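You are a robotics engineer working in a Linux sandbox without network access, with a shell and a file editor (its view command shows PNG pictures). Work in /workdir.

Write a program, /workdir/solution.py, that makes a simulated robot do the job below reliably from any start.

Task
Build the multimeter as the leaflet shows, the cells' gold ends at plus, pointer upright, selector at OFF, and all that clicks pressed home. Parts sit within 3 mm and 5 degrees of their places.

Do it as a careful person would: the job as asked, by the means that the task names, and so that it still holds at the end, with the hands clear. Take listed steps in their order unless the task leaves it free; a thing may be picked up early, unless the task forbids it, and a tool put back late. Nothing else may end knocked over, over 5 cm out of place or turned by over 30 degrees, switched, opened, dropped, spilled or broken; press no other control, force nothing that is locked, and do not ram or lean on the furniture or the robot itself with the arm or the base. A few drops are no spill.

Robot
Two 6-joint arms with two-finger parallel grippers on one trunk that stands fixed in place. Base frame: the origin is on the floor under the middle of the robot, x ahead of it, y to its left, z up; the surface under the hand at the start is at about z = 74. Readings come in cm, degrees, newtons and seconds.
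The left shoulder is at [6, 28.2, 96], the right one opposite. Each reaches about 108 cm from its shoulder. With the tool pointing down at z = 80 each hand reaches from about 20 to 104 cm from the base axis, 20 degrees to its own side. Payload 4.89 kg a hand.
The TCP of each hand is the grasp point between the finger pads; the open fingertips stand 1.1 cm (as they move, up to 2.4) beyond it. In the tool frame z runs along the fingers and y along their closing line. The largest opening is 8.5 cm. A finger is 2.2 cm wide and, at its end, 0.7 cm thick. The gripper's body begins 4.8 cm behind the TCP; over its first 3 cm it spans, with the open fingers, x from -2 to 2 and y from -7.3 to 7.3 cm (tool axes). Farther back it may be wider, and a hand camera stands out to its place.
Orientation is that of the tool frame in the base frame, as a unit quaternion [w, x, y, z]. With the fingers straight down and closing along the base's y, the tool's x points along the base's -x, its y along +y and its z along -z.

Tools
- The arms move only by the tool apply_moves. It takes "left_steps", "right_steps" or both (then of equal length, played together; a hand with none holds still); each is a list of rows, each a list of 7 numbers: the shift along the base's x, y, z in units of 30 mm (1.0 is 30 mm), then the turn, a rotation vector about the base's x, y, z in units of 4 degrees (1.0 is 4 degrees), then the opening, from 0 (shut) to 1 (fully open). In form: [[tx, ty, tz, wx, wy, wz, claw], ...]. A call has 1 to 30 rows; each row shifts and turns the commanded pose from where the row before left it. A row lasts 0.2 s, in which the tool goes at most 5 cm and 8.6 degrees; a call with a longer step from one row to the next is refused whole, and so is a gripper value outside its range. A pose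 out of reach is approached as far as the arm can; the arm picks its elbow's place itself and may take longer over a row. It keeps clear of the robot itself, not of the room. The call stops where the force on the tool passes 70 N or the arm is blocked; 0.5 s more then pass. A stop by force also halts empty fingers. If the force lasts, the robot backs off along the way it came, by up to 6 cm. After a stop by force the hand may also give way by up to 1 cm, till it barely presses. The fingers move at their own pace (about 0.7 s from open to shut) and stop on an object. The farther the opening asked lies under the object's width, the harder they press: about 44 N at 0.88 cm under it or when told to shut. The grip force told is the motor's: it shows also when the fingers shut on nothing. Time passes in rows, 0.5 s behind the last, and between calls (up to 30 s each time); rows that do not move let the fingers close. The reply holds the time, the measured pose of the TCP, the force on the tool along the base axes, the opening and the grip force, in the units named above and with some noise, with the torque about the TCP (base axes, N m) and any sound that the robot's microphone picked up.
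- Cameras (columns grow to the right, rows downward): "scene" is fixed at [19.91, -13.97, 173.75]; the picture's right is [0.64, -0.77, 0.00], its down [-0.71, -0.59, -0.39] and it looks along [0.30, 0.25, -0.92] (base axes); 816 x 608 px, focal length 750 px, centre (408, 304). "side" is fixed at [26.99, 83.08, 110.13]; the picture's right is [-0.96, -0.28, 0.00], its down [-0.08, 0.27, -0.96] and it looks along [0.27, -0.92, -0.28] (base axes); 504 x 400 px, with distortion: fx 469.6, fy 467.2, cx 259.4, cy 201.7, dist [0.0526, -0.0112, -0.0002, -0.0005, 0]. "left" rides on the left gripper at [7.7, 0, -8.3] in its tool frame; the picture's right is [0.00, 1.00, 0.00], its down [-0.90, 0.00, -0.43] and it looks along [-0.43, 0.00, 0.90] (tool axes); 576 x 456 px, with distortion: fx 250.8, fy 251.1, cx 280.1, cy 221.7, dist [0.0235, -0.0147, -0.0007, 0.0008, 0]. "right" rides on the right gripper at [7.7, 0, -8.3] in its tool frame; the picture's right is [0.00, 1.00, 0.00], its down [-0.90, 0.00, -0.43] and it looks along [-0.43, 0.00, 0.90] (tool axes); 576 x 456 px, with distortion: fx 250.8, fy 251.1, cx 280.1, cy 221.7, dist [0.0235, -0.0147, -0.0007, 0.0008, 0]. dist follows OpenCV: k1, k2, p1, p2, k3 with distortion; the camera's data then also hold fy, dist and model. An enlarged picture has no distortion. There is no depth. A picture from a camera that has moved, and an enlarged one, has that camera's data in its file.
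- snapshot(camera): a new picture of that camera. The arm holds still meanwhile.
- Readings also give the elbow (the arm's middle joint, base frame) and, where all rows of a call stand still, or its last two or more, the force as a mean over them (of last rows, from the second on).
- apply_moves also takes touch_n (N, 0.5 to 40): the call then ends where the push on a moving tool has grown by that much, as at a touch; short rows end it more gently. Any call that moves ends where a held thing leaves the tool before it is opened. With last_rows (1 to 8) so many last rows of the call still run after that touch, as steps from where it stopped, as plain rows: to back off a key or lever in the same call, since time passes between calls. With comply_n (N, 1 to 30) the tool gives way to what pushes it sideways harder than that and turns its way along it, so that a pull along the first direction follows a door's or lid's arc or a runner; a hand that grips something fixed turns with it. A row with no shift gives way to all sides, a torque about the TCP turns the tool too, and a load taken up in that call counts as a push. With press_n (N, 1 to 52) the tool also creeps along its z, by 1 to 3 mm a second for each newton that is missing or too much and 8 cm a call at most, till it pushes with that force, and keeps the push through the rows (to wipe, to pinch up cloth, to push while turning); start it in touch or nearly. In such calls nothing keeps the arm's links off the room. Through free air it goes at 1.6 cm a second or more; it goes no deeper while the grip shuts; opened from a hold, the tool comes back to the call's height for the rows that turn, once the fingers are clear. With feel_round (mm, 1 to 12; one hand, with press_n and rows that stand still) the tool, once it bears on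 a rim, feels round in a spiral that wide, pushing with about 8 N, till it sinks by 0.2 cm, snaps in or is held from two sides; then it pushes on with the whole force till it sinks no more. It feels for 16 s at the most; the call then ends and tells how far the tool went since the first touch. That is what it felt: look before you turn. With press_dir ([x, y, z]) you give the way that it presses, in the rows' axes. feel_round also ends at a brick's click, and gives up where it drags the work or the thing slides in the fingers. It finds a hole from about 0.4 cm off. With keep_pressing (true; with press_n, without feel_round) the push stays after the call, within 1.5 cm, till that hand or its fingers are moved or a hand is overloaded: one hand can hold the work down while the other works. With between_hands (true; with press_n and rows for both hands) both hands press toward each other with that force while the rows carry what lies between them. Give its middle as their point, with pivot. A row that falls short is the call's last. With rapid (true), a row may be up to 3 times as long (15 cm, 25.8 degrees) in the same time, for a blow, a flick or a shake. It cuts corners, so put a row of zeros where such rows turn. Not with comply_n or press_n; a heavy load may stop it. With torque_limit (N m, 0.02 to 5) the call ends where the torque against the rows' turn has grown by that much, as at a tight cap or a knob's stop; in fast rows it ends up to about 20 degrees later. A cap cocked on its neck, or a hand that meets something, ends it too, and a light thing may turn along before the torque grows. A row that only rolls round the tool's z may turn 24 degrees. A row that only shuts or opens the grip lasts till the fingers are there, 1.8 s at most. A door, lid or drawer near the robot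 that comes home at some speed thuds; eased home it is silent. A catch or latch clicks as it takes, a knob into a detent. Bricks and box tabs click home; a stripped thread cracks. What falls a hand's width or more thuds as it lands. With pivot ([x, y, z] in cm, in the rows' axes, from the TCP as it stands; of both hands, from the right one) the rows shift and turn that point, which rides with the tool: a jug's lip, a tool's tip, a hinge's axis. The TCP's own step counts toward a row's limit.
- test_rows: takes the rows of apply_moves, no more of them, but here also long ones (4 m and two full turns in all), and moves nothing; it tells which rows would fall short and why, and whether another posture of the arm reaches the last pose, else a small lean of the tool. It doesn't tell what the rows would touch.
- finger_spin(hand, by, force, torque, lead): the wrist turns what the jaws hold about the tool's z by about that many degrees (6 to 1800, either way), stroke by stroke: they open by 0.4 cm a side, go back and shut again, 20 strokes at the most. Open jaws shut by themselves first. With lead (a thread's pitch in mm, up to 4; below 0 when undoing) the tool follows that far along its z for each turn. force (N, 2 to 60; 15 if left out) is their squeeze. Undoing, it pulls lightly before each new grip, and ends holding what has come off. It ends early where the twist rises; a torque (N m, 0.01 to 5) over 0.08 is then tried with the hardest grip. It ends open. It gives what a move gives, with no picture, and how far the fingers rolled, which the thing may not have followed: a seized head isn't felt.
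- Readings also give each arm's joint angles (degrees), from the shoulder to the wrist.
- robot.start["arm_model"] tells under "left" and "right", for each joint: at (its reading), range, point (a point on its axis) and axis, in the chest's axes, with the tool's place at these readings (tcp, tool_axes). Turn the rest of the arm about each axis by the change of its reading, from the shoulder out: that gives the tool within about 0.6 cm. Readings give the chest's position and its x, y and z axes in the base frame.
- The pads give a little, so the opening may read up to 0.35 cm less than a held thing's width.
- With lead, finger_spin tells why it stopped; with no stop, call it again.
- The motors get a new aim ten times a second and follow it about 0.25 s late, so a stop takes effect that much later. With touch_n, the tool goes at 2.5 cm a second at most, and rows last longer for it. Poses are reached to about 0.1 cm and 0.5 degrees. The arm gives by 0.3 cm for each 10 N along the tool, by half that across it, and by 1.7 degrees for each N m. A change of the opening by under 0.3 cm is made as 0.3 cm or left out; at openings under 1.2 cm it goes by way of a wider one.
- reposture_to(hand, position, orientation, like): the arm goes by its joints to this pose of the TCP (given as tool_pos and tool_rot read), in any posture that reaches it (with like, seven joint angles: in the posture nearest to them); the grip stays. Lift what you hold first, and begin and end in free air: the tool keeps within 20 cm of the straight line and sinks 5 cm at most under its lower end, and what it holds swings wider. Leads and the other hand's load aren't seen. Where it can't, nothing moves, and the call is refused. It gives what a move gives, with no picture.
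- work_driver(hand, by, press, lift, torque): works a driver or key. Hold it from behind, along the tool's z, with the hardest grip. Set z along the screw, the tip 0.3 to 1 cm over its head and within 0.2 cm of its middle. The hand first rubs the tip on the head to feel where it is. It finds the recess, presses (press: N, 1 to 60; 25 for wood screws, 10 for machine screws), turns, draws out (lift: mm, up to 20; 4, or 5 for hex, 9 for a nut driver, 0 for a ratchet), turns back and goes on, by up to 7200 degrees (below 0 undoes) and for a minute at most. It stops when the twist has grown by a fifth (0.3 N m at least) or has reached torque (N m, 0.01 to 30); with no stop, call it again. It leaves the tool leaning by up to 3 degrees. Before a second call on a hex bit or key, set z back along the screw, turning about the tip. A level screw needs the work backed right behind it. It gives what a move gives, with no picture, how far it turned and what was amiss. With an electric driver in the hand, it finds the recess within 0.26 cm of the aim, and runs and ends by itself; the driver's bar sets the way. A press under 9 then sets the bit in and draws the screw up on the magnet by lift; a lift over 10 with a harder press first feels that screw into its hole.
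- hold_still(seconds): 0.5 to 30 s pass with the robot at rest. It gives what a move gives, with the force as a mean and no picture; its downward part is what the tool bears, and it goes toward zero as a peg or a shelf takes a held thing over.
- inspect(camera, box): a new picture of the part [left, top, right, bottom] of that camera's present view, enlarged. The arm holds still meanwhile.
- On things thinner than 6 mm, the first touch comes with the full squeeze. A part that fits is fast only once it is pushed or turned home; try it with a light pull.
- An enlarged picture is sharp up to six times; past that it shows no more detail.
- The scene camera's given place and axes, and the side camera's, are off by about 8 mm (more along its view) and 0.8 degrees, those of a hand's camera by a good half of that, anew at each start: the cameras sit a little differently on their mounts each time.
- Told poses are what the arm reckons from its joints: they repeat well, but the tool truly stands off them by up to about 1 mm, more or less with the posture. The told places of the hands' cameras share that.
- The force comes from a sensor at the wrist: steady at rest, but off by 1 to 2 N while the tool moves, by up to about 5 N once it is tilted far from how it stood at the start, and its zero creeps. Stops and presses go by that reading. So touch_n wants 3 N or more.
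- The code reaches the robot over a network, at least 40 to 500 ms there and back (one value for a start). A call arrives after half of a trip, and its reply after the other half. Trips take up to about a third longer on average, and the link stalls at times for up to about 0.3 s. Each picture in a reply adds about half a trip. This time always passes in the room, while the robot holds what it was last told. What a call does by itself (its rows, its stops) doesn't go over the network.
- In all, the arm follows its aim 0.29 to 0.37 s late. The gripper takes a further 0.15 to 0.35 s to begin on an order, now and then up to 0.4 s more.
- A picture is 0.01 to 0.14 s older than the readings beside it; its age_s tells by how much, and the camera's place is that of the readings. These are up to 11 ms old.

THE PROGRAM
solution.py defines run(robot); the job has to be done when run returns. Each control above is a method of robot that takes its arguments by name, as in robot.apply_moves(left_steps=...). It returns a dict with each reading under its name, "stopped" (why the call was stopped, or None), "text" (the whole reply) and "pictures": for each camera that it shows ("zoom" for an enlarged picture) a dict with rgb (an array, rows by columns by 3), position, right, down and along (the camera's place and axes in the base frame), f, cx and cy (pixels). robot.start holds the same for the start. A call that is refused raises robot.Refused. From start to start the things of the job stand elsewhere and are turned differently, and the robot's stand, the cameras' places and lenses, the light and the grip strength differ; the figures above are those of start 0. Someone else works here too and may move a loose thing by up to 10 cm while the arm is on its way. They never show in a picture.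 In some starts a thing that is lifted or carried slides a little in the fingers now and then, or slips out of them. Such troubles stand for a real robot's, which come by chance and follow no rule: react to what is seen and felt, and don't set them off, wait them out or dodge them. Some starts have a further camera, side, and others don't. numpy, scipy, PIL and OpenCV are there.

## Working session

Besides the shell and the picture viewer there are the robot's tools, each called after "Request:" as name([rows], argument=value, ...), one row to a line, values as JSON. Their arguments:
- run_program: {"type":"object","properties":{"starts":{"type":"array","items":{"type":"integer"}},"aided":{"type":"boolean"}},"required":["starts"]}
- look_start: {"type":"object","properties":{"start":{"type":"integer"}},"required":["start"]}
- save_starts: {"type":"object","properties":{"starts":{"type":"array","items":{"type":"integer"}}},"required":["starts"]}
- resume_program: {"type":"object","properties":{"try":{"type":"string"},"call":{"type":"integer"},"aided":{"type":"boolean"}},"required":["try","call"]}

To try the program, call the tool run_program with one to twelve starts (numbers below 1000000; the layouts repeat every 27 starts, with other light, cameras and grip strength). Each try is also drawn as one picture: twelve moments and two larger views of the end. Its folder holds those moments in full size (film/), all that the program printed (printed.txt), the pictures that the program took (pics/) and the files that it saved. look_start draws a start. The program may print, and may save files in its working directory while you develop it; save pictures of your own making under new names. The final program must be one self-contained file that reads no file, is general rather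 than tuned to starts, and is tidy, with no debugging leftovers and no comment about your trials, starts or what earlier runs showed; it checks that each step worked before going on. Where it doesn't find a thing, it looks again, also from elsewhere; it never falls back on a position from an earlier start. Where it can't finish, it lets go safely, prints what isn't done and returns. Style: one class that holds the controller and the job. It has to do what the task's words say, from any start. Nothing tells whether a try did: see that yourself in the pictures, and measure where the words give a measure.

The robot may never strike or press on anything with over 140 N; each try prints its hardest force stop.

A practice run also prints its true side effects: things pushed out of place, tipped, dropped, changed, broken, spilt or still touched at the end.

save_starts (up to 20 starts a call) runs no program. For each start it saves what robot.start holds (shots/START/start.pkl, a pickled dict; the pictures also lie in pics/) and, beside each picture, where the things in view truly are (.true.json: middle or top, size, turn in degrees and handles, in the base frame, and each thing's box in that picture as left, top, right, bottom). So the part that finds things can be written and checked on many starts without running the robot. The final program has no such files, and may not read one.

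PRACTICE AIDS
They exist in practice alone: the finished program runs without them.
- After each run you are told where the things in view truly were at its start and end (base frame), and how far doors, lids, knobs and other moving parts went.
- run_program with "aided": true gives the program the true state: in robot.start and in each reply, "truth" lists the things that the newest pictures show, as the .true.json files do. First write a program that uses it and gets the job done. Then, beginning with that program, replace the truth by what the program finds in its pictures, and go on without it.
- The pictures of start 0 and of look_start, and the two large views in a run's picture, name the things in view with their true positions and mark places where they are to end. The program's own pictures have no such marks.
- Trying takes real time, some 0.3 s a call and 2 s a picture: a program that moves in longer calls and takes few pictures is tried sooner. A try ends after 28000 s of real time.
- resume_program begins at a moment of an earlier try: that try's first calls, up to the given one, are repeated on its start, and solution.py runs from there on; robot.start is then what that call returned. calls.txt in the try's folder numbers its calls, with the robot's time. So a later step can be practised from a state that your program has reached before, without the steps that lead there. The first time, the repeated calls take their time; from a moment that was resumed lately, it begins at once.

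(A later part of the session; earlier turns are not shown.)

Request:
run_program(starts=[3,10,14], aided=true)

```text
start 3: the program ran to its end; ended at 199 s after 81 calls; force stops 0; side effects: none; picture: runs/018_start3/film.png
truly, at the start (base frame, cm): meter case middle [44.1, 4.0, 76.3], turned -90.0 degrees; block battery middle [38.5, 18.2, 76.2], turned -57.0 degrees; switch rotor middle [23.1, -28.2, 74.6], turned 95.0 degrees; scale plate middle [46.8, 29.5, 76.3], turned -90.0 degrees; round cell middle [20.2, 20.2, 74.7], turned 152.0 degrees; round cell middle [27.9, 13.2, 75.6], turned -51.0 degrees; battery cover middle [53.6, 20.0, 77.0], turned -95.0 degrees; range board middle [39.4, 29.5, 77.8], turned -90.0 degrees; meter fuse middle [25.8, 0.1, 75.2], turned -12.0 degrees; buzzer middle [32.0, -4.7, 75.6], turned -31.0 degrees; zero trimmer middle [53.6, -26.4, 75.6], turned -40.0 degrees; range panel middle [43.1, -11.0, 76.5], turned -93.0 degrees; range selector middle [41.1, -23.0, 75.9], turned -93.0 degrees; zero wheel middle [49.7, -25.6, 75.6], turned -71.0 degrees; red jack middle [36.3, -17.6, 75.6], turned 136.0 degrees; black jack middle [35.4, -23.9, 75.6], turned 68.0 degrees
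truly, at the end (base frame, cm): meter case middle [44.1, 4.0, 76.3], turned -90.0 degrees; block battery middle [38.5, 18.2, 76.2], turned -57.0 degrees; switch rotor middle [23.1, -28.2, 74.6], turned 95.0 degrees; scale plate middle [46.8, 29.5, 76.3], turned -90.0 degrees; round cell middle [3.9, 19.7, 5.3], turned -7.0 degrees; round cell middle [37.2, 6.6, 76.4], turned -90.0 degrees; battery cover middle [53.6, 20.0, 77.0], turned -95.0 degrees; range board middle [39.4, 29.5, 77.8], turned -90.0 degrees; meter fuse middle [25.8, 0.1, 75.2], turned -13.0 degrees; buzzer middle [32.0, -4.7, 75.6], turned -31.0 degrees; zero trimmer middle [53.6, -26.4, 75.6], turned -40.0 degrees; range panel middle [43.1, -11.0, 76.5], turned -93.0 degrees; range selector middle [41.1, -23.0, 75.9], turned -93.0 degrees; zero wheel middle [49.7, -25.6, 75.6], turned -71.0 degrees; red jack middle [36.3, -17.6, 75.6], turned 136.0 degrees; black jack middle [35.4, -23.9, 75.6], turned 68.0 degrees
ine 1601, in fit
    try: r=super().fit(kind); break
           ~~~~~~~~~~~^^^^^^
  File "solution.py", line 1523, in fit
    view = self.look_closely(kind)
  File "solution.py", line 1614, in look_closely
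    old=s.parts[kind]; v=super().look_closely(kind); s.robot.note('  close',kind,'moved',s.middle(kind)-carry(old,SHAPES[kind].middle),'tilt %.0f'%angle_between(s.parts[kind][:3,2],Z))
                         ~~~~~~~~~~~~~~~~~~~~^^^^^^
  File "solution.py", line 1373, in look_closely
    raise RuntimeError(f'the {kind} is not where it was')
RuntimeError: the second_cell is not where it was

start 10: the program ran to its end; ended at 688 s after 335 calls; force stops 1, the hardest at 78 N; side effects: none; picture: runs/018_start10/film.png
truly, at the start (base frame, cm): meter case middle [47.1, -0.1, 76.3], turned -89.0 degrees; block battery middle [46.4, 11.6, 76.2], turned 13.0 degrees; switch rotor middle [57.3, -24.8, 75.5], turned 48.0 degrees; scale plate middle [49.2, 25.4, 76.3], turned -89.0 degrees; round cell middle [28.5, 18.6, 75.6], turned -52.0 degrees; round cell middle [28.2, 12.6, 75.6], turned -42.0 degrees; battery cover middle [56.2, 16.1, 77.0], turned -94.0 degrees; range board middle [41.8, 25.3, 77.8], turned -89.0 degrees; meter fuse middle [39.4, -21.2, 75.2], turned 137.0 degrees; buzzer middle [47.9, -26.6, 75.6], turned 14.0 degrees; zero trimmer middle [34.5, 0.6, 75.6], turned -30.0 degrees; range panel middle [41.6, -11.6, 76.5], turned -11.0 degrees; range selector middle [46.6, -32.0, 75.9], turned 78.0 degrees; zero wheel middle [32.2, -5.9, 75.6], turned -59.0 degrees; red jack middle [53.5, -34.5, 74.7], turned -2.0 degrees; black jack middle [29.2, -2.2, 75.6], turned -177.0 degrees
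truly, at the end (base frame, cm): meter case middle [46.1, -0.1, 76.3], turned -89.0 degrees; block battery middle [41.5, -0.2, 76.6], turned 91.0 degrees; switch rotor middle [46.1, 0.2, 77.0], turned 169.0 degrees; scale plate middle [50.5, -0.3, 78.1], turned -89.0 degrees; round cell middle [39.2, 2.5, 77.0], turned -89.0 degrees; round cell middle [39.2, -2.9, 76.9], turned -88.0 degrees; battery cover middle [56.2, 16.1, 77.0], turned -94.0 degrees; range board middle [46.1, -0.1, 77.8], turned -90.0 degrees; meter fuse middle [47.2, 3.4, 77.1], turned 90.0 degrees; buzzer middle [45.0, 3.0, 77.1], turned 13.0 degrees; zero trimmer middle [46.1, -2.8, 77.9], turned 90.0 degrees; range panel middle [41.6, -11.6, 76.5], turned -11.0 degrees; range selector middle [46.6, -32.0, 75.9], turned 78.0 degrees; zero wheel middle [32.2, -5.9, 75.6], turned -59.0 degrees; red jack middle [53.5, -34.5, 74.7], turned -2.0 degrees; black jack middle [29.2, -2.3, 75.6], turned -87.0 degrees
py", line 1601, in fit
    try: r=super().fit(kind); break
           ~~~~~~~~~~~^^^^^^
  File "solution.py", line 1523, in fit
    view = self.look_closely(kind)
  File "solution.py", line 1614, in look_closely
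    old=s.parts[kind]; v=super().look_closely(kind); s.robot.note('  close',kind,'moved',s.middle(kind)-carry(old,SHAPES[kind].middle),'tilt %.0f'%angle_between(s.parts[kind][:3,2],Z))
                         ~~~~~~~~~~~~~~~~~~~~^^^^^^
  File "solution.py", line 1373, in look_closely
    raise RuntimeError(f'the {kind} is not where it was')
RuntimeError: the scale is not where it was

start 14: the program ran to its end; ended at 155 s after 47 calls; force stops 0; side effects: none; picture: runs/018_start14/film.png
truly, at the start (base frame, cm): meter case middle [44.1, -1.0, 76.3], turned -90.0 degrees; block battery middle [39.7, 9.1, 76.2], turned 76.0 degrees; switch rotor middle [34.9, -32.5, 75.5], turned 74.0 degrees; scale plate middle [46.8, 24.5, 76.3], turned -90.0 degrees; round cell middle [29.2, 18.6, 76.0], turned 155.0 degrees; round cell middle [27.8, 7.1, 75.6], turned 150.0 degrees; battery cover middle [53.6, 15.0, 77.0], turned -95.0 degrees; range board middle [39.4, 24.5, 77.8], turned -90.0 degrees; meter fuse middle [44.0, -33.5, 75.2], turned 173.0 degrees; buzzer middle [33.0, -1.1, 75.6], turned 148.0 degrees; zero trimmer middle [55.5, -24.2, 75.6], turned -4.0 degrees; range panel middle [40.4, -19.1, 76.5], turned 90.0 degrees; range selector middle [43.9, -28.4, 75.9], turned 0.0 degrees; zero wheel middle [23.3, -22.9, 74.7], turned 176.0 degrees; red jack middle [29.5, -11.3, 75.6], turned 13.0 degrees; black jack middle [26.3, -14.9, 75.6], turned 112.0 degrees
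truly, at the end (base frame, cm): meter case middle [44.1, -1.0, 76.3], turned -90.0 degrees; block battery middle [39.7, 9.1, 76.2], turned 76.0 degrees; switch rotor middle [34.9, -32.5, 75.5], turned 74.0 degrees; scale plate middle [46.8, 24.5, 76.3], turned -90.0 degrees; round cell middle [29.2, 18.6, 76.0], turned 155.0 degrees; round cell middle [27.8, 7.1, 75.6], turned 150.0 degrees; battery cover middle [53.6, 15.0, 77.0], turned -95.0 degrees; range board middle [39.4, 24.5, 77.8], turned -90.0 degrees; meter fuse middle [44.0, -33.5, 75.2], turned 173.0 degrees; buzzer middle [33.0, -1.1, 75.6], turned 148.0 degrees; zero trimmer middle [55.5, -24.2, 75.6], turned -4.0 degrees; range panel middle [40.4, -19.1, 76.5], turned 90.0 degrees; range selector middle [43.9, -28.4, 75.9], turned 0.0 degrees; zero wheel middle [23.3, -22.9, 74.7], turned 176.0 degrees; red jack middle [29.5, -11.2, 75.6], turned 65.0 degrees; black jack middle [26.3, -14.9, 75.6], turned 112.0 degrees
d()
         ~~~~~~~~~^^
  File "solution.py", line 1534, in build
    self.fit(kind)
    ~~~~~~~~^^^^^^
  File "solution.py", line 1601, in fit
    try: r=super().fit(kind); break
           ~~~~~~~~~~~^^^^^^
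  File "solution.py", line 1525, in fit
    self.pick(kind, plan, view)
    ~~~~~~~~~^^^^^^^^^^^^^^^^^^
  File "solution.py", line 1418, in pick
    self.travel(side, shifted(goal, height * Z))
    ~~~~~~~~~~~^^^^^^^^^^^^^^^^^^^^^^^^^^^^^^^^^
  File "solution.py", line 1246, in travel
    raise RuntimeError(f'no free way for the {side} hand')
RuntimeError: no free way for the right hand
```

```bash
cd /workdir; cut -c1-230 runs/018_start10/log.txt | grep -v "^#2[0-9]   truth\|^#3[0-9]   truth" | grep -v "'w', 8.5" | head -150
```

```text
#2       ('l', [44.01, 21.99, 117.99], 'F', [-0.3, -0.4, 0.0], 'w', 2.6, 0.0) ('r', [44.02, -22.01, 118.0], 'F', [0.5, -0.4, -0.6], 'w', 2.6, 0.1) 
#5       ('l', [44.01, 21.99, 117.99], 'F', [-0.3, -0.3, 0.2], 'w', 8.48, 0.0) ('r', [44.02, -22.01, 118.0], 'F', [0.2, -0.4, -0.4], 'w', 8.48, 0.1) 
#24      {'touch_n': 5} ('l', [39.72, 14.86, 77.35], 'F', [0.2, -0.2, 0.6], 'w', 1.23, 0.1) ["stopped in row 13 (left hand): TOUCH; the commanded pose now lies on the row's line, as far along as the tool got"]
#25      {'touch_n': 5} ('l', [39.71, 14.85, 77.35], 'F', [0.2, -0.3, 0.7], 'w', 1.23, 0.1) ["stopped in row 5 (left hand): TOUCH; the commanded pose now lies on the row's line, as far along as the tool got"]
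#28      {'touch_n': 5} ('r', [42.38, -20.04, 77.4], 'F', [0.8, -0.6, 0.6], 'w', 1.23, 0.1) ["stopped in row 11 (right hand): TOUCH; the commanded pose now lies on the row's line, as far along as the tool got"]
#29      {'touch_n': 5} ('r', [42.39, -20.03, 77.39], 'F', [1.1, -0.6, 0.6], 'w', 1.23, 0.0) ["stopped in row 5 (right hand): TOUCH; the commanded pose now lies on the row's line, as far along as the tool got"]
#30 ready; bench [46.99 -0.03 74.97] missing []
#30 ===== first_cell t 64.6 cpu 36
#32   close first_cell moved [ 0.02 -0.19  0.03] tilt 90
#32   plan S0.8 right lean 0/0 gap 0.40/0.15 w1.45 tip [-0.35  0.   -0.05]
#35   fit pick [[-0.04 -0.01  0.19] [-1.39  1.89 -0.09] m0.80 n287] cam [0. 0. 0.][-0.01  0.02  0.01]
#37      {'touch_n': 5} ('r', [28.4, 18.71, 77.91], 'F', [0.2, 0.2, 0.0], 'w', 2.64, 0.1) 
#38       ('r', [28.4, 18.71, 77.93], 'F', [0.0, 0.1, -0.1], 'w', 1.4, 18.2) 
#43   fit sight [[-0.02 -0.01  0.02] [0.01 0.02 0.17] m0.76 n436] [[-0.14 -0.07 -0.08] [0.   0.6  0.19] m0.96 n196] cam [ 0.    0.04 -0.01][-0.07  0.09  0.  ]
#46   fit sight [[-0.   -0.01 -0.02] [-0.    0.04 -0.06] m0.74 n410] [[-0.   -0.01 -0.02] [-0.   -0.05 -0.04] m0.96 n202] cam [ 0.01  0.05 -0.01][-0.08  0.11 -0.01]
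#48      {'touch_n': 5} ('r', [40.19, 2.58, 79.75], 'F', [0.1, -0.3, 0.2], 'w', 1.4, 18.0) ["stopped in row 4 (right hand): TOUCH; the commanded pose now lies on the row's line, as far along as the tool got"]
#49      {'touch_n': 5} ('r', [40.2, 2.58, 79.71], 'F', [0.2, -0.6, 0.8], 'w', 1.4, 18.0) ["stopped in row 3 (right hand): TOUCH; the commanded pose now lies on the row's line, as far along as the tool got"]
#49   before push [-0.02  0.03  1.25] [ 0.    0.15 -0.01]
#50      {'press_n': 8, 'press_dir': [0, 0, -1]} ('r', [40.22, 2.56, 79.47], 'F', [-0.9, -2.0, 4.3], 'w', 1.4, 18.4) 
#51      {'press_n': 16, 'press_dir': [0, 0, -1]} ('r', [40.22, 2.54, 79.01], 'F', [-1.9, -1.9, 14.9], 'w', 1.4, 18.6) 
#52      {'press_n': 28, 'press_dir': [0, 0, -1]} ('r', [40.22, 2.65, 78.3], 'F', [-1.7, -4.9, 24.4], 'w', 1.4, 17.3) 
#53       ('r', [40.21, 2.66, 78.35], 'F', [0.6, -0.9, -0.1], 'w', 1.85, 0.1) 
#56   fit sight [[ 0.13  0.02 -0.02] [ 0.03  0.02 -0.16] m0.64 n400] [[-0.2  -0.02  0.19] [-0.    2.33  0.92] m0.46 n250] cam [ 0.01  0.01 -0.02][ 0.02  0.01 -0.01]
#56   result first_cell [-0.38  0.02  0.05] [-0.    1.96  0.99]
#56   truth first_cell err [-0.16  0.39 -0.63] tilt 92 vs 13 in case [-2.69 -6.68  2.06]
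#56 ===== second_cell t 139.4 cpu 44
#59   close second_cell moved [ 0.01 -0.11  0.11] tilt 90
#59   plan S0.7 right lean 0/0 gap 0.39/0.15 w1.45 tip [-0.35  0.   -0.05]
#63   fit pick [[-0.04 -0.    0.26] [ 0.89 -0.83 -0.21] m0.84 n287] cam [ 0.01 -0.   -0.  ][0.   0.05 0.02]
#65      {'touch_n': 5} ('r', [28.15, 12.73, 78.06], 'F', [0.6, 0.2, 0.6], 'w', 2.64, 0.0) 
#66       ('r', [28.13, 12.73, 77.94], 'F', [0.3, 0.0, 0.6], 'w', 1.4, 18.5) 
#71   fit sight [[-0.16 -0.    0.03] [-0.04  0.08 -0.04] m0.62 n549] [[-0.09 -0.02 -0.12] [ 0.    0.04 -0.5 ] m0.91 n167] cam [ 0.03 -0.01  0.01][-0.01  0.07  0.1 ]
#74   fit sight [[-0.06  0.03 -0.  ] [ 0.01 -0.06  0.06] m0.59 n569] [[ 0.03  0.02 -0.03] [0.   0.04 0.1 ] m0.95 n184] cam [0.03 0.01 0.01][-0.03  0.02  0.13]
#76      {'touch_n': 5} ('r', [40.24, -2.63, 79.8], 'F', [0.3, -0.9, 0.1], 'w', 1.4, 18.2) ["stopped in row 3 (right hand): TOUCH; the commanded pose now lies on the row's line, as far along as the tool got"]
#77      {'touch_n': 5} ('r', [40.25, -2.62, 79.7], 'F', [0.4, 0.1, 0.4], 'w', 1.4, 18.1) ["stopped in row 3 (right hand): TOUCH; the commanded pose now lies on the row's line, as far along as the tool got"]
#78      {'touch_n': 5} ('r', [40.26, -2.62, 79.68], 'F', [0.5, -0.2, 0.8], 'w', 1.4, 18.3) ["stopped in row 3 (right hand): TOUCH; the commanded pose now lies on the row's line, as far along as the tool got"]
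#78   before push [-0.06 -0.02  1.22] [ 0.   -0.14 -0.17]
#79      {'press_n': 8, 'press_dir': [0, 0, -1]} ('r', [40.27, -2.66, 79.42], 'F', [-0.6, -1.7, 4.9], 'w', 1.4, 18.6) 
#80      {'press_n': 16, 'press_dir': [0, 0, -1]} ('r', [40.28, -2.62, 79.0], 'F', [-2.2, -2.1, 13.9], 'w', 1.4, 18.3) 
#81      {'press_n': 28, 'press_dir': [0, 0, -1]} ('r', [40.3, -2.59, 78.33], 'F', [-4.3, -0.9, 23.3], 'w', 1.4, 17.6) 
#82       ('r', [40.29, -2.6, 78.36], 'F', [0.2, 0.3, 1.3], 'w', 1.85, 0.0) 
#85   fit sight [[-0.1  -0.03 -0.  ] [-0.01  0.   -0.63] m0.63 n597] [[-0.12 -0.06  0.26] [ 0.    1.27 -0.4 ] m0.56 n236] cam [ 0.05 -0.   -0.01][-0.03  0.13 -0.08]
#85   result second_cell [-0.03  0.05  0.13] [-0.    1.13  0.06]
#85   truth second_cell err [-0.06  0.33 -0.33] tilt 91 vs 10 in case [ 3.   -6.75  1.84]
#85 ===== movement t 196.9 cpu 47
#88   close movement moved [-0.03  0.2   0.06] tilt 90
#88   plan R0.9 left lean 10/56 gap 0.22/0.30 w3.60 tip [-0.    0.21  0.84]
#90   fit pick [[ 0.02  0.06 -0.03] [ 0.55 -0.82 -0.38] m0.82 n300] cam [0. 0. 0.][-0.01  0.01 -0.  ]
#92      {'touch_n': 5} ('l', [58.6, 25.11, 78.39], 'F', [0.5, 0.0, 0.5], 'w', 3.96, 0.1) 
#93       ('l', [58.6, 25.1, 78.41], 'F', [0.5, -0.2, 0.1], 'w', 3.6, 17.4) 
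#97      {'touch_n': 5} ('l', [38.44, 12.97, 77.42], 'F', [-0.1, 1.7, 1.6], 'w', 3.6, 17.3) 
#98       ('l', [38.44, 12.97, 77.43], 'F', [0.3, 1.3, 0.7], 'w', 4.04, 0.0) 
#101   close movement moved [-0.34 -0.58 -0.4 ] tilt 0
#101   plan S0.1 left lean 0/0 gap 0.84/0.48 w1.98 tip [-0.    0.    1.01]
#103   fit pick [[-0.06  0.05  0.11] [-0.39  0.75 -0.53] m0.92 n208] cam [-0.01  0.   -0.  ][-0.   -0.02 -0.01]
#105      {'touch_n': 5} ('l', [39.29, 14.39, 78.34], 'F', [0.1, -0.3, 0.7], 'w', 3.2, 0.0) 
#106       ('l', [39.37, 14.44, 78.36], 'F', [-0.2, -0.2, 0.1], 'w', 2.0, 21.3) 
#111   fit sight [[ 0.32  0.13 -0.05] [-0.08  0.03  0.11] m0.79 n264] [[0.07 0.05 0.12] [ 0.81 -1.17 -0.74] m0.81 n213] cam [-0.01  0.02 -0.02][-0.09  0.05 -0.18]
#114   fit sight [[ 0.04 -0.    0.03] [ 0.1  -0.05 -0.15] m0.80 n308] [[-0.04 -0.04 -0.05] [-0.92  0.52  0.37] m0.92 n204] cam [-0.01 -0.    0.07][-0.14 -0.22 -0.03]
#117   fit sight [[-0.01  0.01 -0.01] [ 0.07 -0.05  0.04] m0.81 n308] [[0.01 0.09 0.07] [-0.1  -0.14  0.04] m0.81 n213] cam [-0.01 -0.01  0.08][-0.15 -0.19 -0.09]
#119      {'touch_n': 5} ('l', [51.76, -0.01, 78.87], 'F', [0.1, -0.3, 1.0], 'w', 2.0, 21.6) ["stopped in row 11 (left hand): TOUCH; the commanded pose now lies on the row's line, as far along as the tool got"]
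#120      {'touch_n': 5} ('l', [51.77, -0.01, 78.87], 'F', [0.2, 0.1, 1.5], 'w', 2.0, 21.6) ["stopped in row 4 (left hand): TOUCH; the commanded pose now lies on the row's line, as far along as the tool got"]
#120   before push [0.02 0.11 0.23] [-0.11 -0.12  0.38]
#121      {'press_n': 8, 'press_dir': [0, 0, -1]} ('l', [51.76, -0.02, 78.85], 'F', [0.7, 1.6, 6.9], 'w', 2.0, 20.8) 
#122      {'press_n': 16, 'press_dir': [0, 0, -1]} ('l', [51.79, -0.03, 78.84], 'F', [-0.9, 2.4, 14.1], 'w', 2.0, 21.3) 
#123      {'press_n': 28, 'press_dir': [0, 0, -1]} ('l', [51.74, -0.07, 78.39], 'F', [-1.8, 0.6, 22.4], 'w', 2.0, 22.1) ['heard: snap']
#124       ('l', [51.74, -0.07, 78.38], 'F', [-0.1, -0.4, 0.3], 'w', 2.41, 0.1) 
#127   fit sight [[-0.01  0.01 -0.02] [ 0.06 -0.   -0.02] m0.89 n416] [[-0.07 -0.1   0.3 ] [-0.27 -0.21  0.2 ] m0.96 n246] cam [-0.01 -0.02  0.09][-0.15 -0.22 -0.06]
#127   result movement [ 0.02 -0.01  0.06] [-0.21 -0.41  0.43]
#127 ===== battery t 290.5 cpu 52
#130   close battery moved [0.01 0.02 0.09] tilt 0
#130   plan S0.1 left lean 0/0 gap 1.08/0.42 w4.80 tip [ 0.   -0.    1.05]
#132   fit pick [[-0.01  0.03 -0.1 ] [ 0.52 -0.72  0.16] m0.95 n196] cam [0.01 0.   0.  ][-0.02  0.04  0.02]
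#134      {'touch_n': 5} ('l', [46.43, 11.55, 78.1], 'F', [-0.1, -0.1, 0.5], 'w', 6.04, 0.0) 
#135       ('l', [46.43, 11.55, 78.12], 'F', [0.2, -0.1, 0.6], 'w', 4.84, 21.0) 
#141   fit sight [[-0.02 -0.03  0.01] [-0.21 -0.05 -0.  ] m0.61 n981] [[ 0.05  0.02 -0.  ] [-0.64 -0.23 -0.09] m0.93 n179] cam [0.05 0.01 0.02][-0.15  0.18  0.15]
#144   fit sight [[-0.01  0.02 -0.04] [-0.15 -0.02 -0.  ] m0.62 n960] [[-0.01  0.01 -0.04] [ 0.06 -0.11 -0.13] m0.95 n190] cam [0.05 0.01 0.01][-0.1   0.18  0.18]
#146      {'touch_n': 5} ('l', [42.61, -0.09, 78.54], 'F', [-0.3, -0.2, 0.8], 'w', 4.84, 21.6) ["stopped in row 11 (left hand): TOUCH; the commanded pose now lies on the row's line, as far along as the tool got"]
#147      {'touch_n': 5} ('l', [42.61, -0.09, 78.53], 'F', [-0.4, 0.0, 3.4], 'w', 4.84, 21.9) 
#147   before push [ 0.03 -0.02  0.02] [-0.17 -0.11  0.01]
#148      {'press_n': 8, 'press_dir': [0, 0, -1]} ('l', [42.62, -0.1, 78.53], 'F', [-1.5, 1.0, 8.5], 'w', 4.84, 21.7) 
#149      {'press_n': 16, 'press_dir': [0, 0, -1]} ('l', [42.63, -0.11, 78.52], 'F', [-2.9, 2.1, 15.3], 'w', 4.84, 21.5) 
#150      {'press_n': 28, 'press_dir': [0, 0, -1]} ('l', [42.67, -0.11, 78.01], 'F', [-1.5, 0.7, 22.6], 'w', 4.84, 22.0) 
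#151       ('l', [42.67, -0.11, 78.02], 'F', [-0.2, -0.2, 0.3], 'w', 5.24, 0.0) 
#154   fit sight [[ 0.02 -0.01  0.01] [0.03 0.   0.03] m0.55 n812] [[ 0.02 -0.03  0.55] [ 1.56 -0.1  -0.21] m0.78 n132] cam [0.06 0.01 0.04][-0.13  0.16  0.19]
#154   result battery [0.06 0.03 0.04] [ 1.59 -0.44 -0.24]
#154   truth battery err [ 0.06 -0.06  0.05] tilt 1 vs 0 in case [-0.01 -4.56  1.69]
#154 ===== board t 342.6 cpu 54
#158   close board moved [ 0.01 -0.15  0.05] tilt 0
#158   plan S1.0 left lean 20/20 gap 0.19/0.22 w4.20 tip [ 3.29 -0.    0.13]
#160   fit pick [[-0.04  0.04  0.  ] [-0.02  0.33  0.  ] m0.99 n1348] cam [0.01 0.01 0.02][-0.08  0.06  0.02]
#162      {'touch_n': 5} ('l', [41.91, 21.23, 78.51], 'F', [-0.4, 0.3, 0.9], 'w', 5.43, 0.0) 
#163       ('l', [41.91, 21.23, 78.52], 'F', [0.1, 0.2, 1.0], 'w', 4.2, 17.5) 
#168   fit sight [[-0.04 -0.    0.02] [0.22 0.15 0.01] m0.61 n1669] [[-0.03 -0.03  0.02] [-0.07  0.82  0.26] m0.97 n1064] cam [0.04 0.   0.11][-0.12 -0.18 -0.04]
#171   fit sight [[ 0.01 -0.01  0.  ] [ 0.12  0.09 -0.05] m0.64 n1636] [[ 0.01 -0.03  0.03] [ 0.06 -0.09 -0.09] m0.98 n1086] cam [0.02 0.   0.12][-0.14 -0.17 -0.05]
#173      {'touch_n': 5} ('l', [47.21, -4.01, 78.54], 'F', [-0.1, 0.9, 3.8], 'w', 4.2, 17.3) 
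#173   before push [-0.05 -0.03  0.18] [-0.07  0.14  0.19]
#174      {'press_n': 8, 'press_dir': [0, 0, -1]} ('l', [47.24, -4.06, 78.53], 'F', [0.1, 0.8, 7.6], 'w', 4.2, 17.3) 
#175      {'press_n': 16, 'press_dir': [0, 0, -1]} ('l', [47.29, -4.08, 78.44], 'F', [-2.1, 1.1, 16.0], 'w', 4.2, 17.6) 
#176      {'press_n': 28, 'press_dir': [0, 0, -1]} ('l', [47.29, -4.11, 78.19], 'F', [-4.8, 3.6, 27.2], 'w', 4.2, 17.4) 
#177       ('l', [47.26, -4.09, 78.33], 'F', [0.3, 0.2, 1.2], 'w', 4.64, 0.1) 
#180   fit sight [[-0.    0.    0.02] [ 0.02 -0.07  0.03] m0.66 n1942] [[-0.04 -0.03  0.35] [-0.56 -0.28 -0.01] m0.71 n1267] cam [-0.06  0.02  0.06][ 0.18  0.05 -0.12]
#180   result board [0.03 0.03 0.14] [-0.32 -0.24  0.17]
#180   truth board err [-0.02  0.04  0.03] tilt 0 vs 0 in case [0.07 0.06 2.96]
#180 ===== trimmer t 396.6 cpu 57
#183   close trimmer moved [ 0.01 -0.17 -0.01] tilt 96
#183   plan R0.7 left lean 46/38 gap 0.28/0.30 w1.40 tip [ 0.34 -0.    0.94]
#185   fit pick [[-0.02  0.02 -0.03] [0.38 0.07 0.05] m0.92 n151] cam [0.01 0.01 0.  ][-0.03  0.04  0.02]
#187      {'touch_n': 5} ('l', [35.58, -0.04, 77.66], 'F', [0.8, 0.1, -1.4], 'w', 2.64, 0.1) 
#188       ('l', [35.58, -0.04, 77.68], 'F', [0.6, 0.1, -1.5], 'w', 1.4, 19.4) 
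#191      {'touch_n': 5} ('l', [38.78, 13.47, 78.01], 'F', [-1.4, -1.6, 0.1], 'w', 1.4, 19.6) 
#192       ('l', [38.78, 13.47, 78.01], 'F', [-1.4, -1.9, -0.3], 'w', 1.79, 0.1) 
#195   close trimmer moved [-0.18  0.19 -0.03] tilt 0
#195   plan S0.1 left lean 0/0 gap 0.79/0.43 w1.40 tip [-0.    0.    0.81]
#197   fit pick [[0.01 0.04 0.01] [0.88 0.53 0.15] m0.96 n160] cam [-0.01  0.01  0.  ][-0.03 -0.03 -0.02]
#199      {'touch_n': 5} ('l', [39.57, 11.97, 78.09], 'F', [-0.1, 0.0, 0.8], 'w', 2.6, 0.1) 
#200       ('l', [39.57, 11.97, 78.08], 'F', [-0.2, -0.3, 0.6], 'w', 1.4, 19.8) 
#205   fit sight [[0.06 0.02 0.03] [-0.01  0.08 -0.09] m0.89 n1101] [[0.07 0.09 0.02] [ 0.59 -0.26 -0.27] m0.93 n147] cam [ 0.   -0.02  0.08][-0.34 -0.09  0.16]
#208   fit sight [[-0.02 -0.04 -0.01] [-0.06  0.04 -0.  ] m0.86 n1075] [[-0.02 -0.04 -0.03] [-0.16  0.07 -0.13] m0.94 n125] cam [-0.   -0.04  0.1 ][-0.32 -0.11  0.14]
#210      {'touch_n': 5} ('l', [47.22, -2.79, 79.84], 'F', [-0.2, -0.3, 1.4], 'w', 1.4, 20.3) ["stopped in row 9 (left hand): TOUCH; the commanded pose now lies on the row's line, as far along as the tool got"]
#211      {'touch_n': 5} ('l', [47.23, -2.8, 79.84], 'F', [-0.3, -0.3, 1.3], 'w', 1.4, 20.1) ["stopped in row 4 (left hand): TOUCH; the commanded pose now lies on the row's line, as far along as the tool got"]
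#211   before push [0.03 0.05 0.11] [-0.19  0.02 -0.04]
#212      {'press_n': 8, 'press_dir': [0, 0, -1]} ('l', [47.22, -2.84, 79.81], 'F', [-1.1, 0.5, 9.6], 'w', 1.4, 20.2) 
#213      {'press_n': 16, 'press_dir': [0, 0, -1]} ('l', [47.2, -2.83, 79.64], 'F', [-3.4, 2.2, 16.5], 'w', 1.4, 20.1) ['heard: snap']
#214      {'press_n': 28, 'press_dir': [0, 0, -1]} ('l', [47.23, -2.83, 79.44], 'F', [-2.9, 1.9, 25.8], 'w', 1.4, 20.1) 
#215       ('l', [47.22, -2.82, 79.55], 'F', [0.3, -0.9, 0.3], 'w', 1.79, 0.1) 
#218   fit sight [[-0.04 -0.03  0.01] [ 0.04 -0.05 -0.21] m0.88 n1244] [[-0.09 -0.09  0.29] [ 0.29 -0.13 -0.68] m0.96 n165] cam [ 0.   -0.02  0.21][-0.17 -0.11  0.17]
#218   result trimmer [ 0.    0.02 -0.01] [ 0.52 -0.06 -0.51]
#218   truth trimmer err [-0.04 -0.07  0.09] tilt 0 vs 0 in case [2.66 0.09 3.04]
#218 ===== buzzer t 473.8 cpu 59
#221   close buzzer moved [ 0.04 -0.04 -0.02] tilt 0
#221   plan S0.1 right lean 0/0 gap 0.59/0.26 w1.40 tip [ 0.   -0.    0.66]
#223   fit pick [[ 0.04 -0.04  0.02] [-1.7   0.11 -0.01] m0.97 n147] cam [-0.01  0.   -0.  ][-0.01 -0.05 -0.02]
#225      {'touch_n': 5} ('r', [47.94, -26.5, 78.12], 'F', [0.6, -0.3, 0.1], 'w', 2.56, 0.0) 
#226       ('r', [47.93, -26.5, 78.12], 'F', [0.4, -0.5, 0.3], 'w', 1.36, 17.4) 
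#231   fit sight [[-0.09  0.05  0.01] [ 0.06 -0.02  0.06] m0.86 n1007] [[-0.    0.07 -0.06] [-1.65  0.06 -0.  ] m0.92 n106] cam [ 0.04  0.02 -0.04][-0.16  0.08 -0.03]
#234   fit sight [[ 0.02 -0.01 -0.02] [ 0.03 -0.03  0.01] m0.85 n1047] [[ 0.05 -0.01 -0.03] [ 0.04 -0.15  0.  ] m0.86 n98] cam [ 0.03  0.   -0.01][-0.16  0.07 -0.02]
#236      {'touch_n': 5} ('r', [46.04, 3.14, 79.86], 'F', [-0.3, -0.8, 4.3], 'w', 1.36, 17.5) 
#236   before push [0.02 0.04 0.06] [ 0.06 -0.23  0.  ]
#237      {'press_n': 8, 'press_dir': [0, 0, -1]} ('r', [46.05, 3.14, 79.77], 'F', [0.0, -0.3, 7.6], 'w', 1.36, 17.3) ['heard: snap']
#238      {'press_n': 16, 'press_dir': [0, 0, -1]} ('r', [46.06, 3.16, 79.66], 'F', [-0.3, -0.1, 16.0], 'w', 1.36, 17.5) 
#239      {'press_n': 28, 'press_dir': [0, 0, -1]} ('r', [46.1, 3.15, 79.27], 'F', [-2.8, -5.5, 27.6], 'w', 1.36, 17.8) ['heard: snap']
#240       ('r', [46.11, 3.15, 79.29], 'F', [0.4, -0.4, 0.2], 'w', 1.79, 0.0) 
#243   fit sight [[-0.01 -0.   -0.04] [-0.01  0.05 -0.12] m0.86 n1084] [[0.03 0.16 0.13] [-0.9  -1.18 -0.  ] m0.65 n100] cam [ 0.01 -0.02 -0.02][-0.09  0.04 -0.1 ]
#243   result buzzer [ 0.05  0.28 -0.36] [-0.49 -1.35  0.01]
#243   truth buzzer err [ 0.23 -0.02 -0.2 ] tilt 2 vs 0 in case [-3.05 -0.92  2.17]
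#243 ===== fuse t 520.8 cpu 61
#246   close fuse moved [ 0.03 -0.07  0.01] tilt 95
#246   plan S1.7 right lean 5/0 gap 0.09/0.15 w3.16 tip [ 0.1 -0.1  0. ]
#248   fit pick [[-0.   -0.01  0.05] [ 0.08 -0.06  0.05] m0.74 n210] cam [ 0. -0. -0.][0.01 0.01 0.  ]
```

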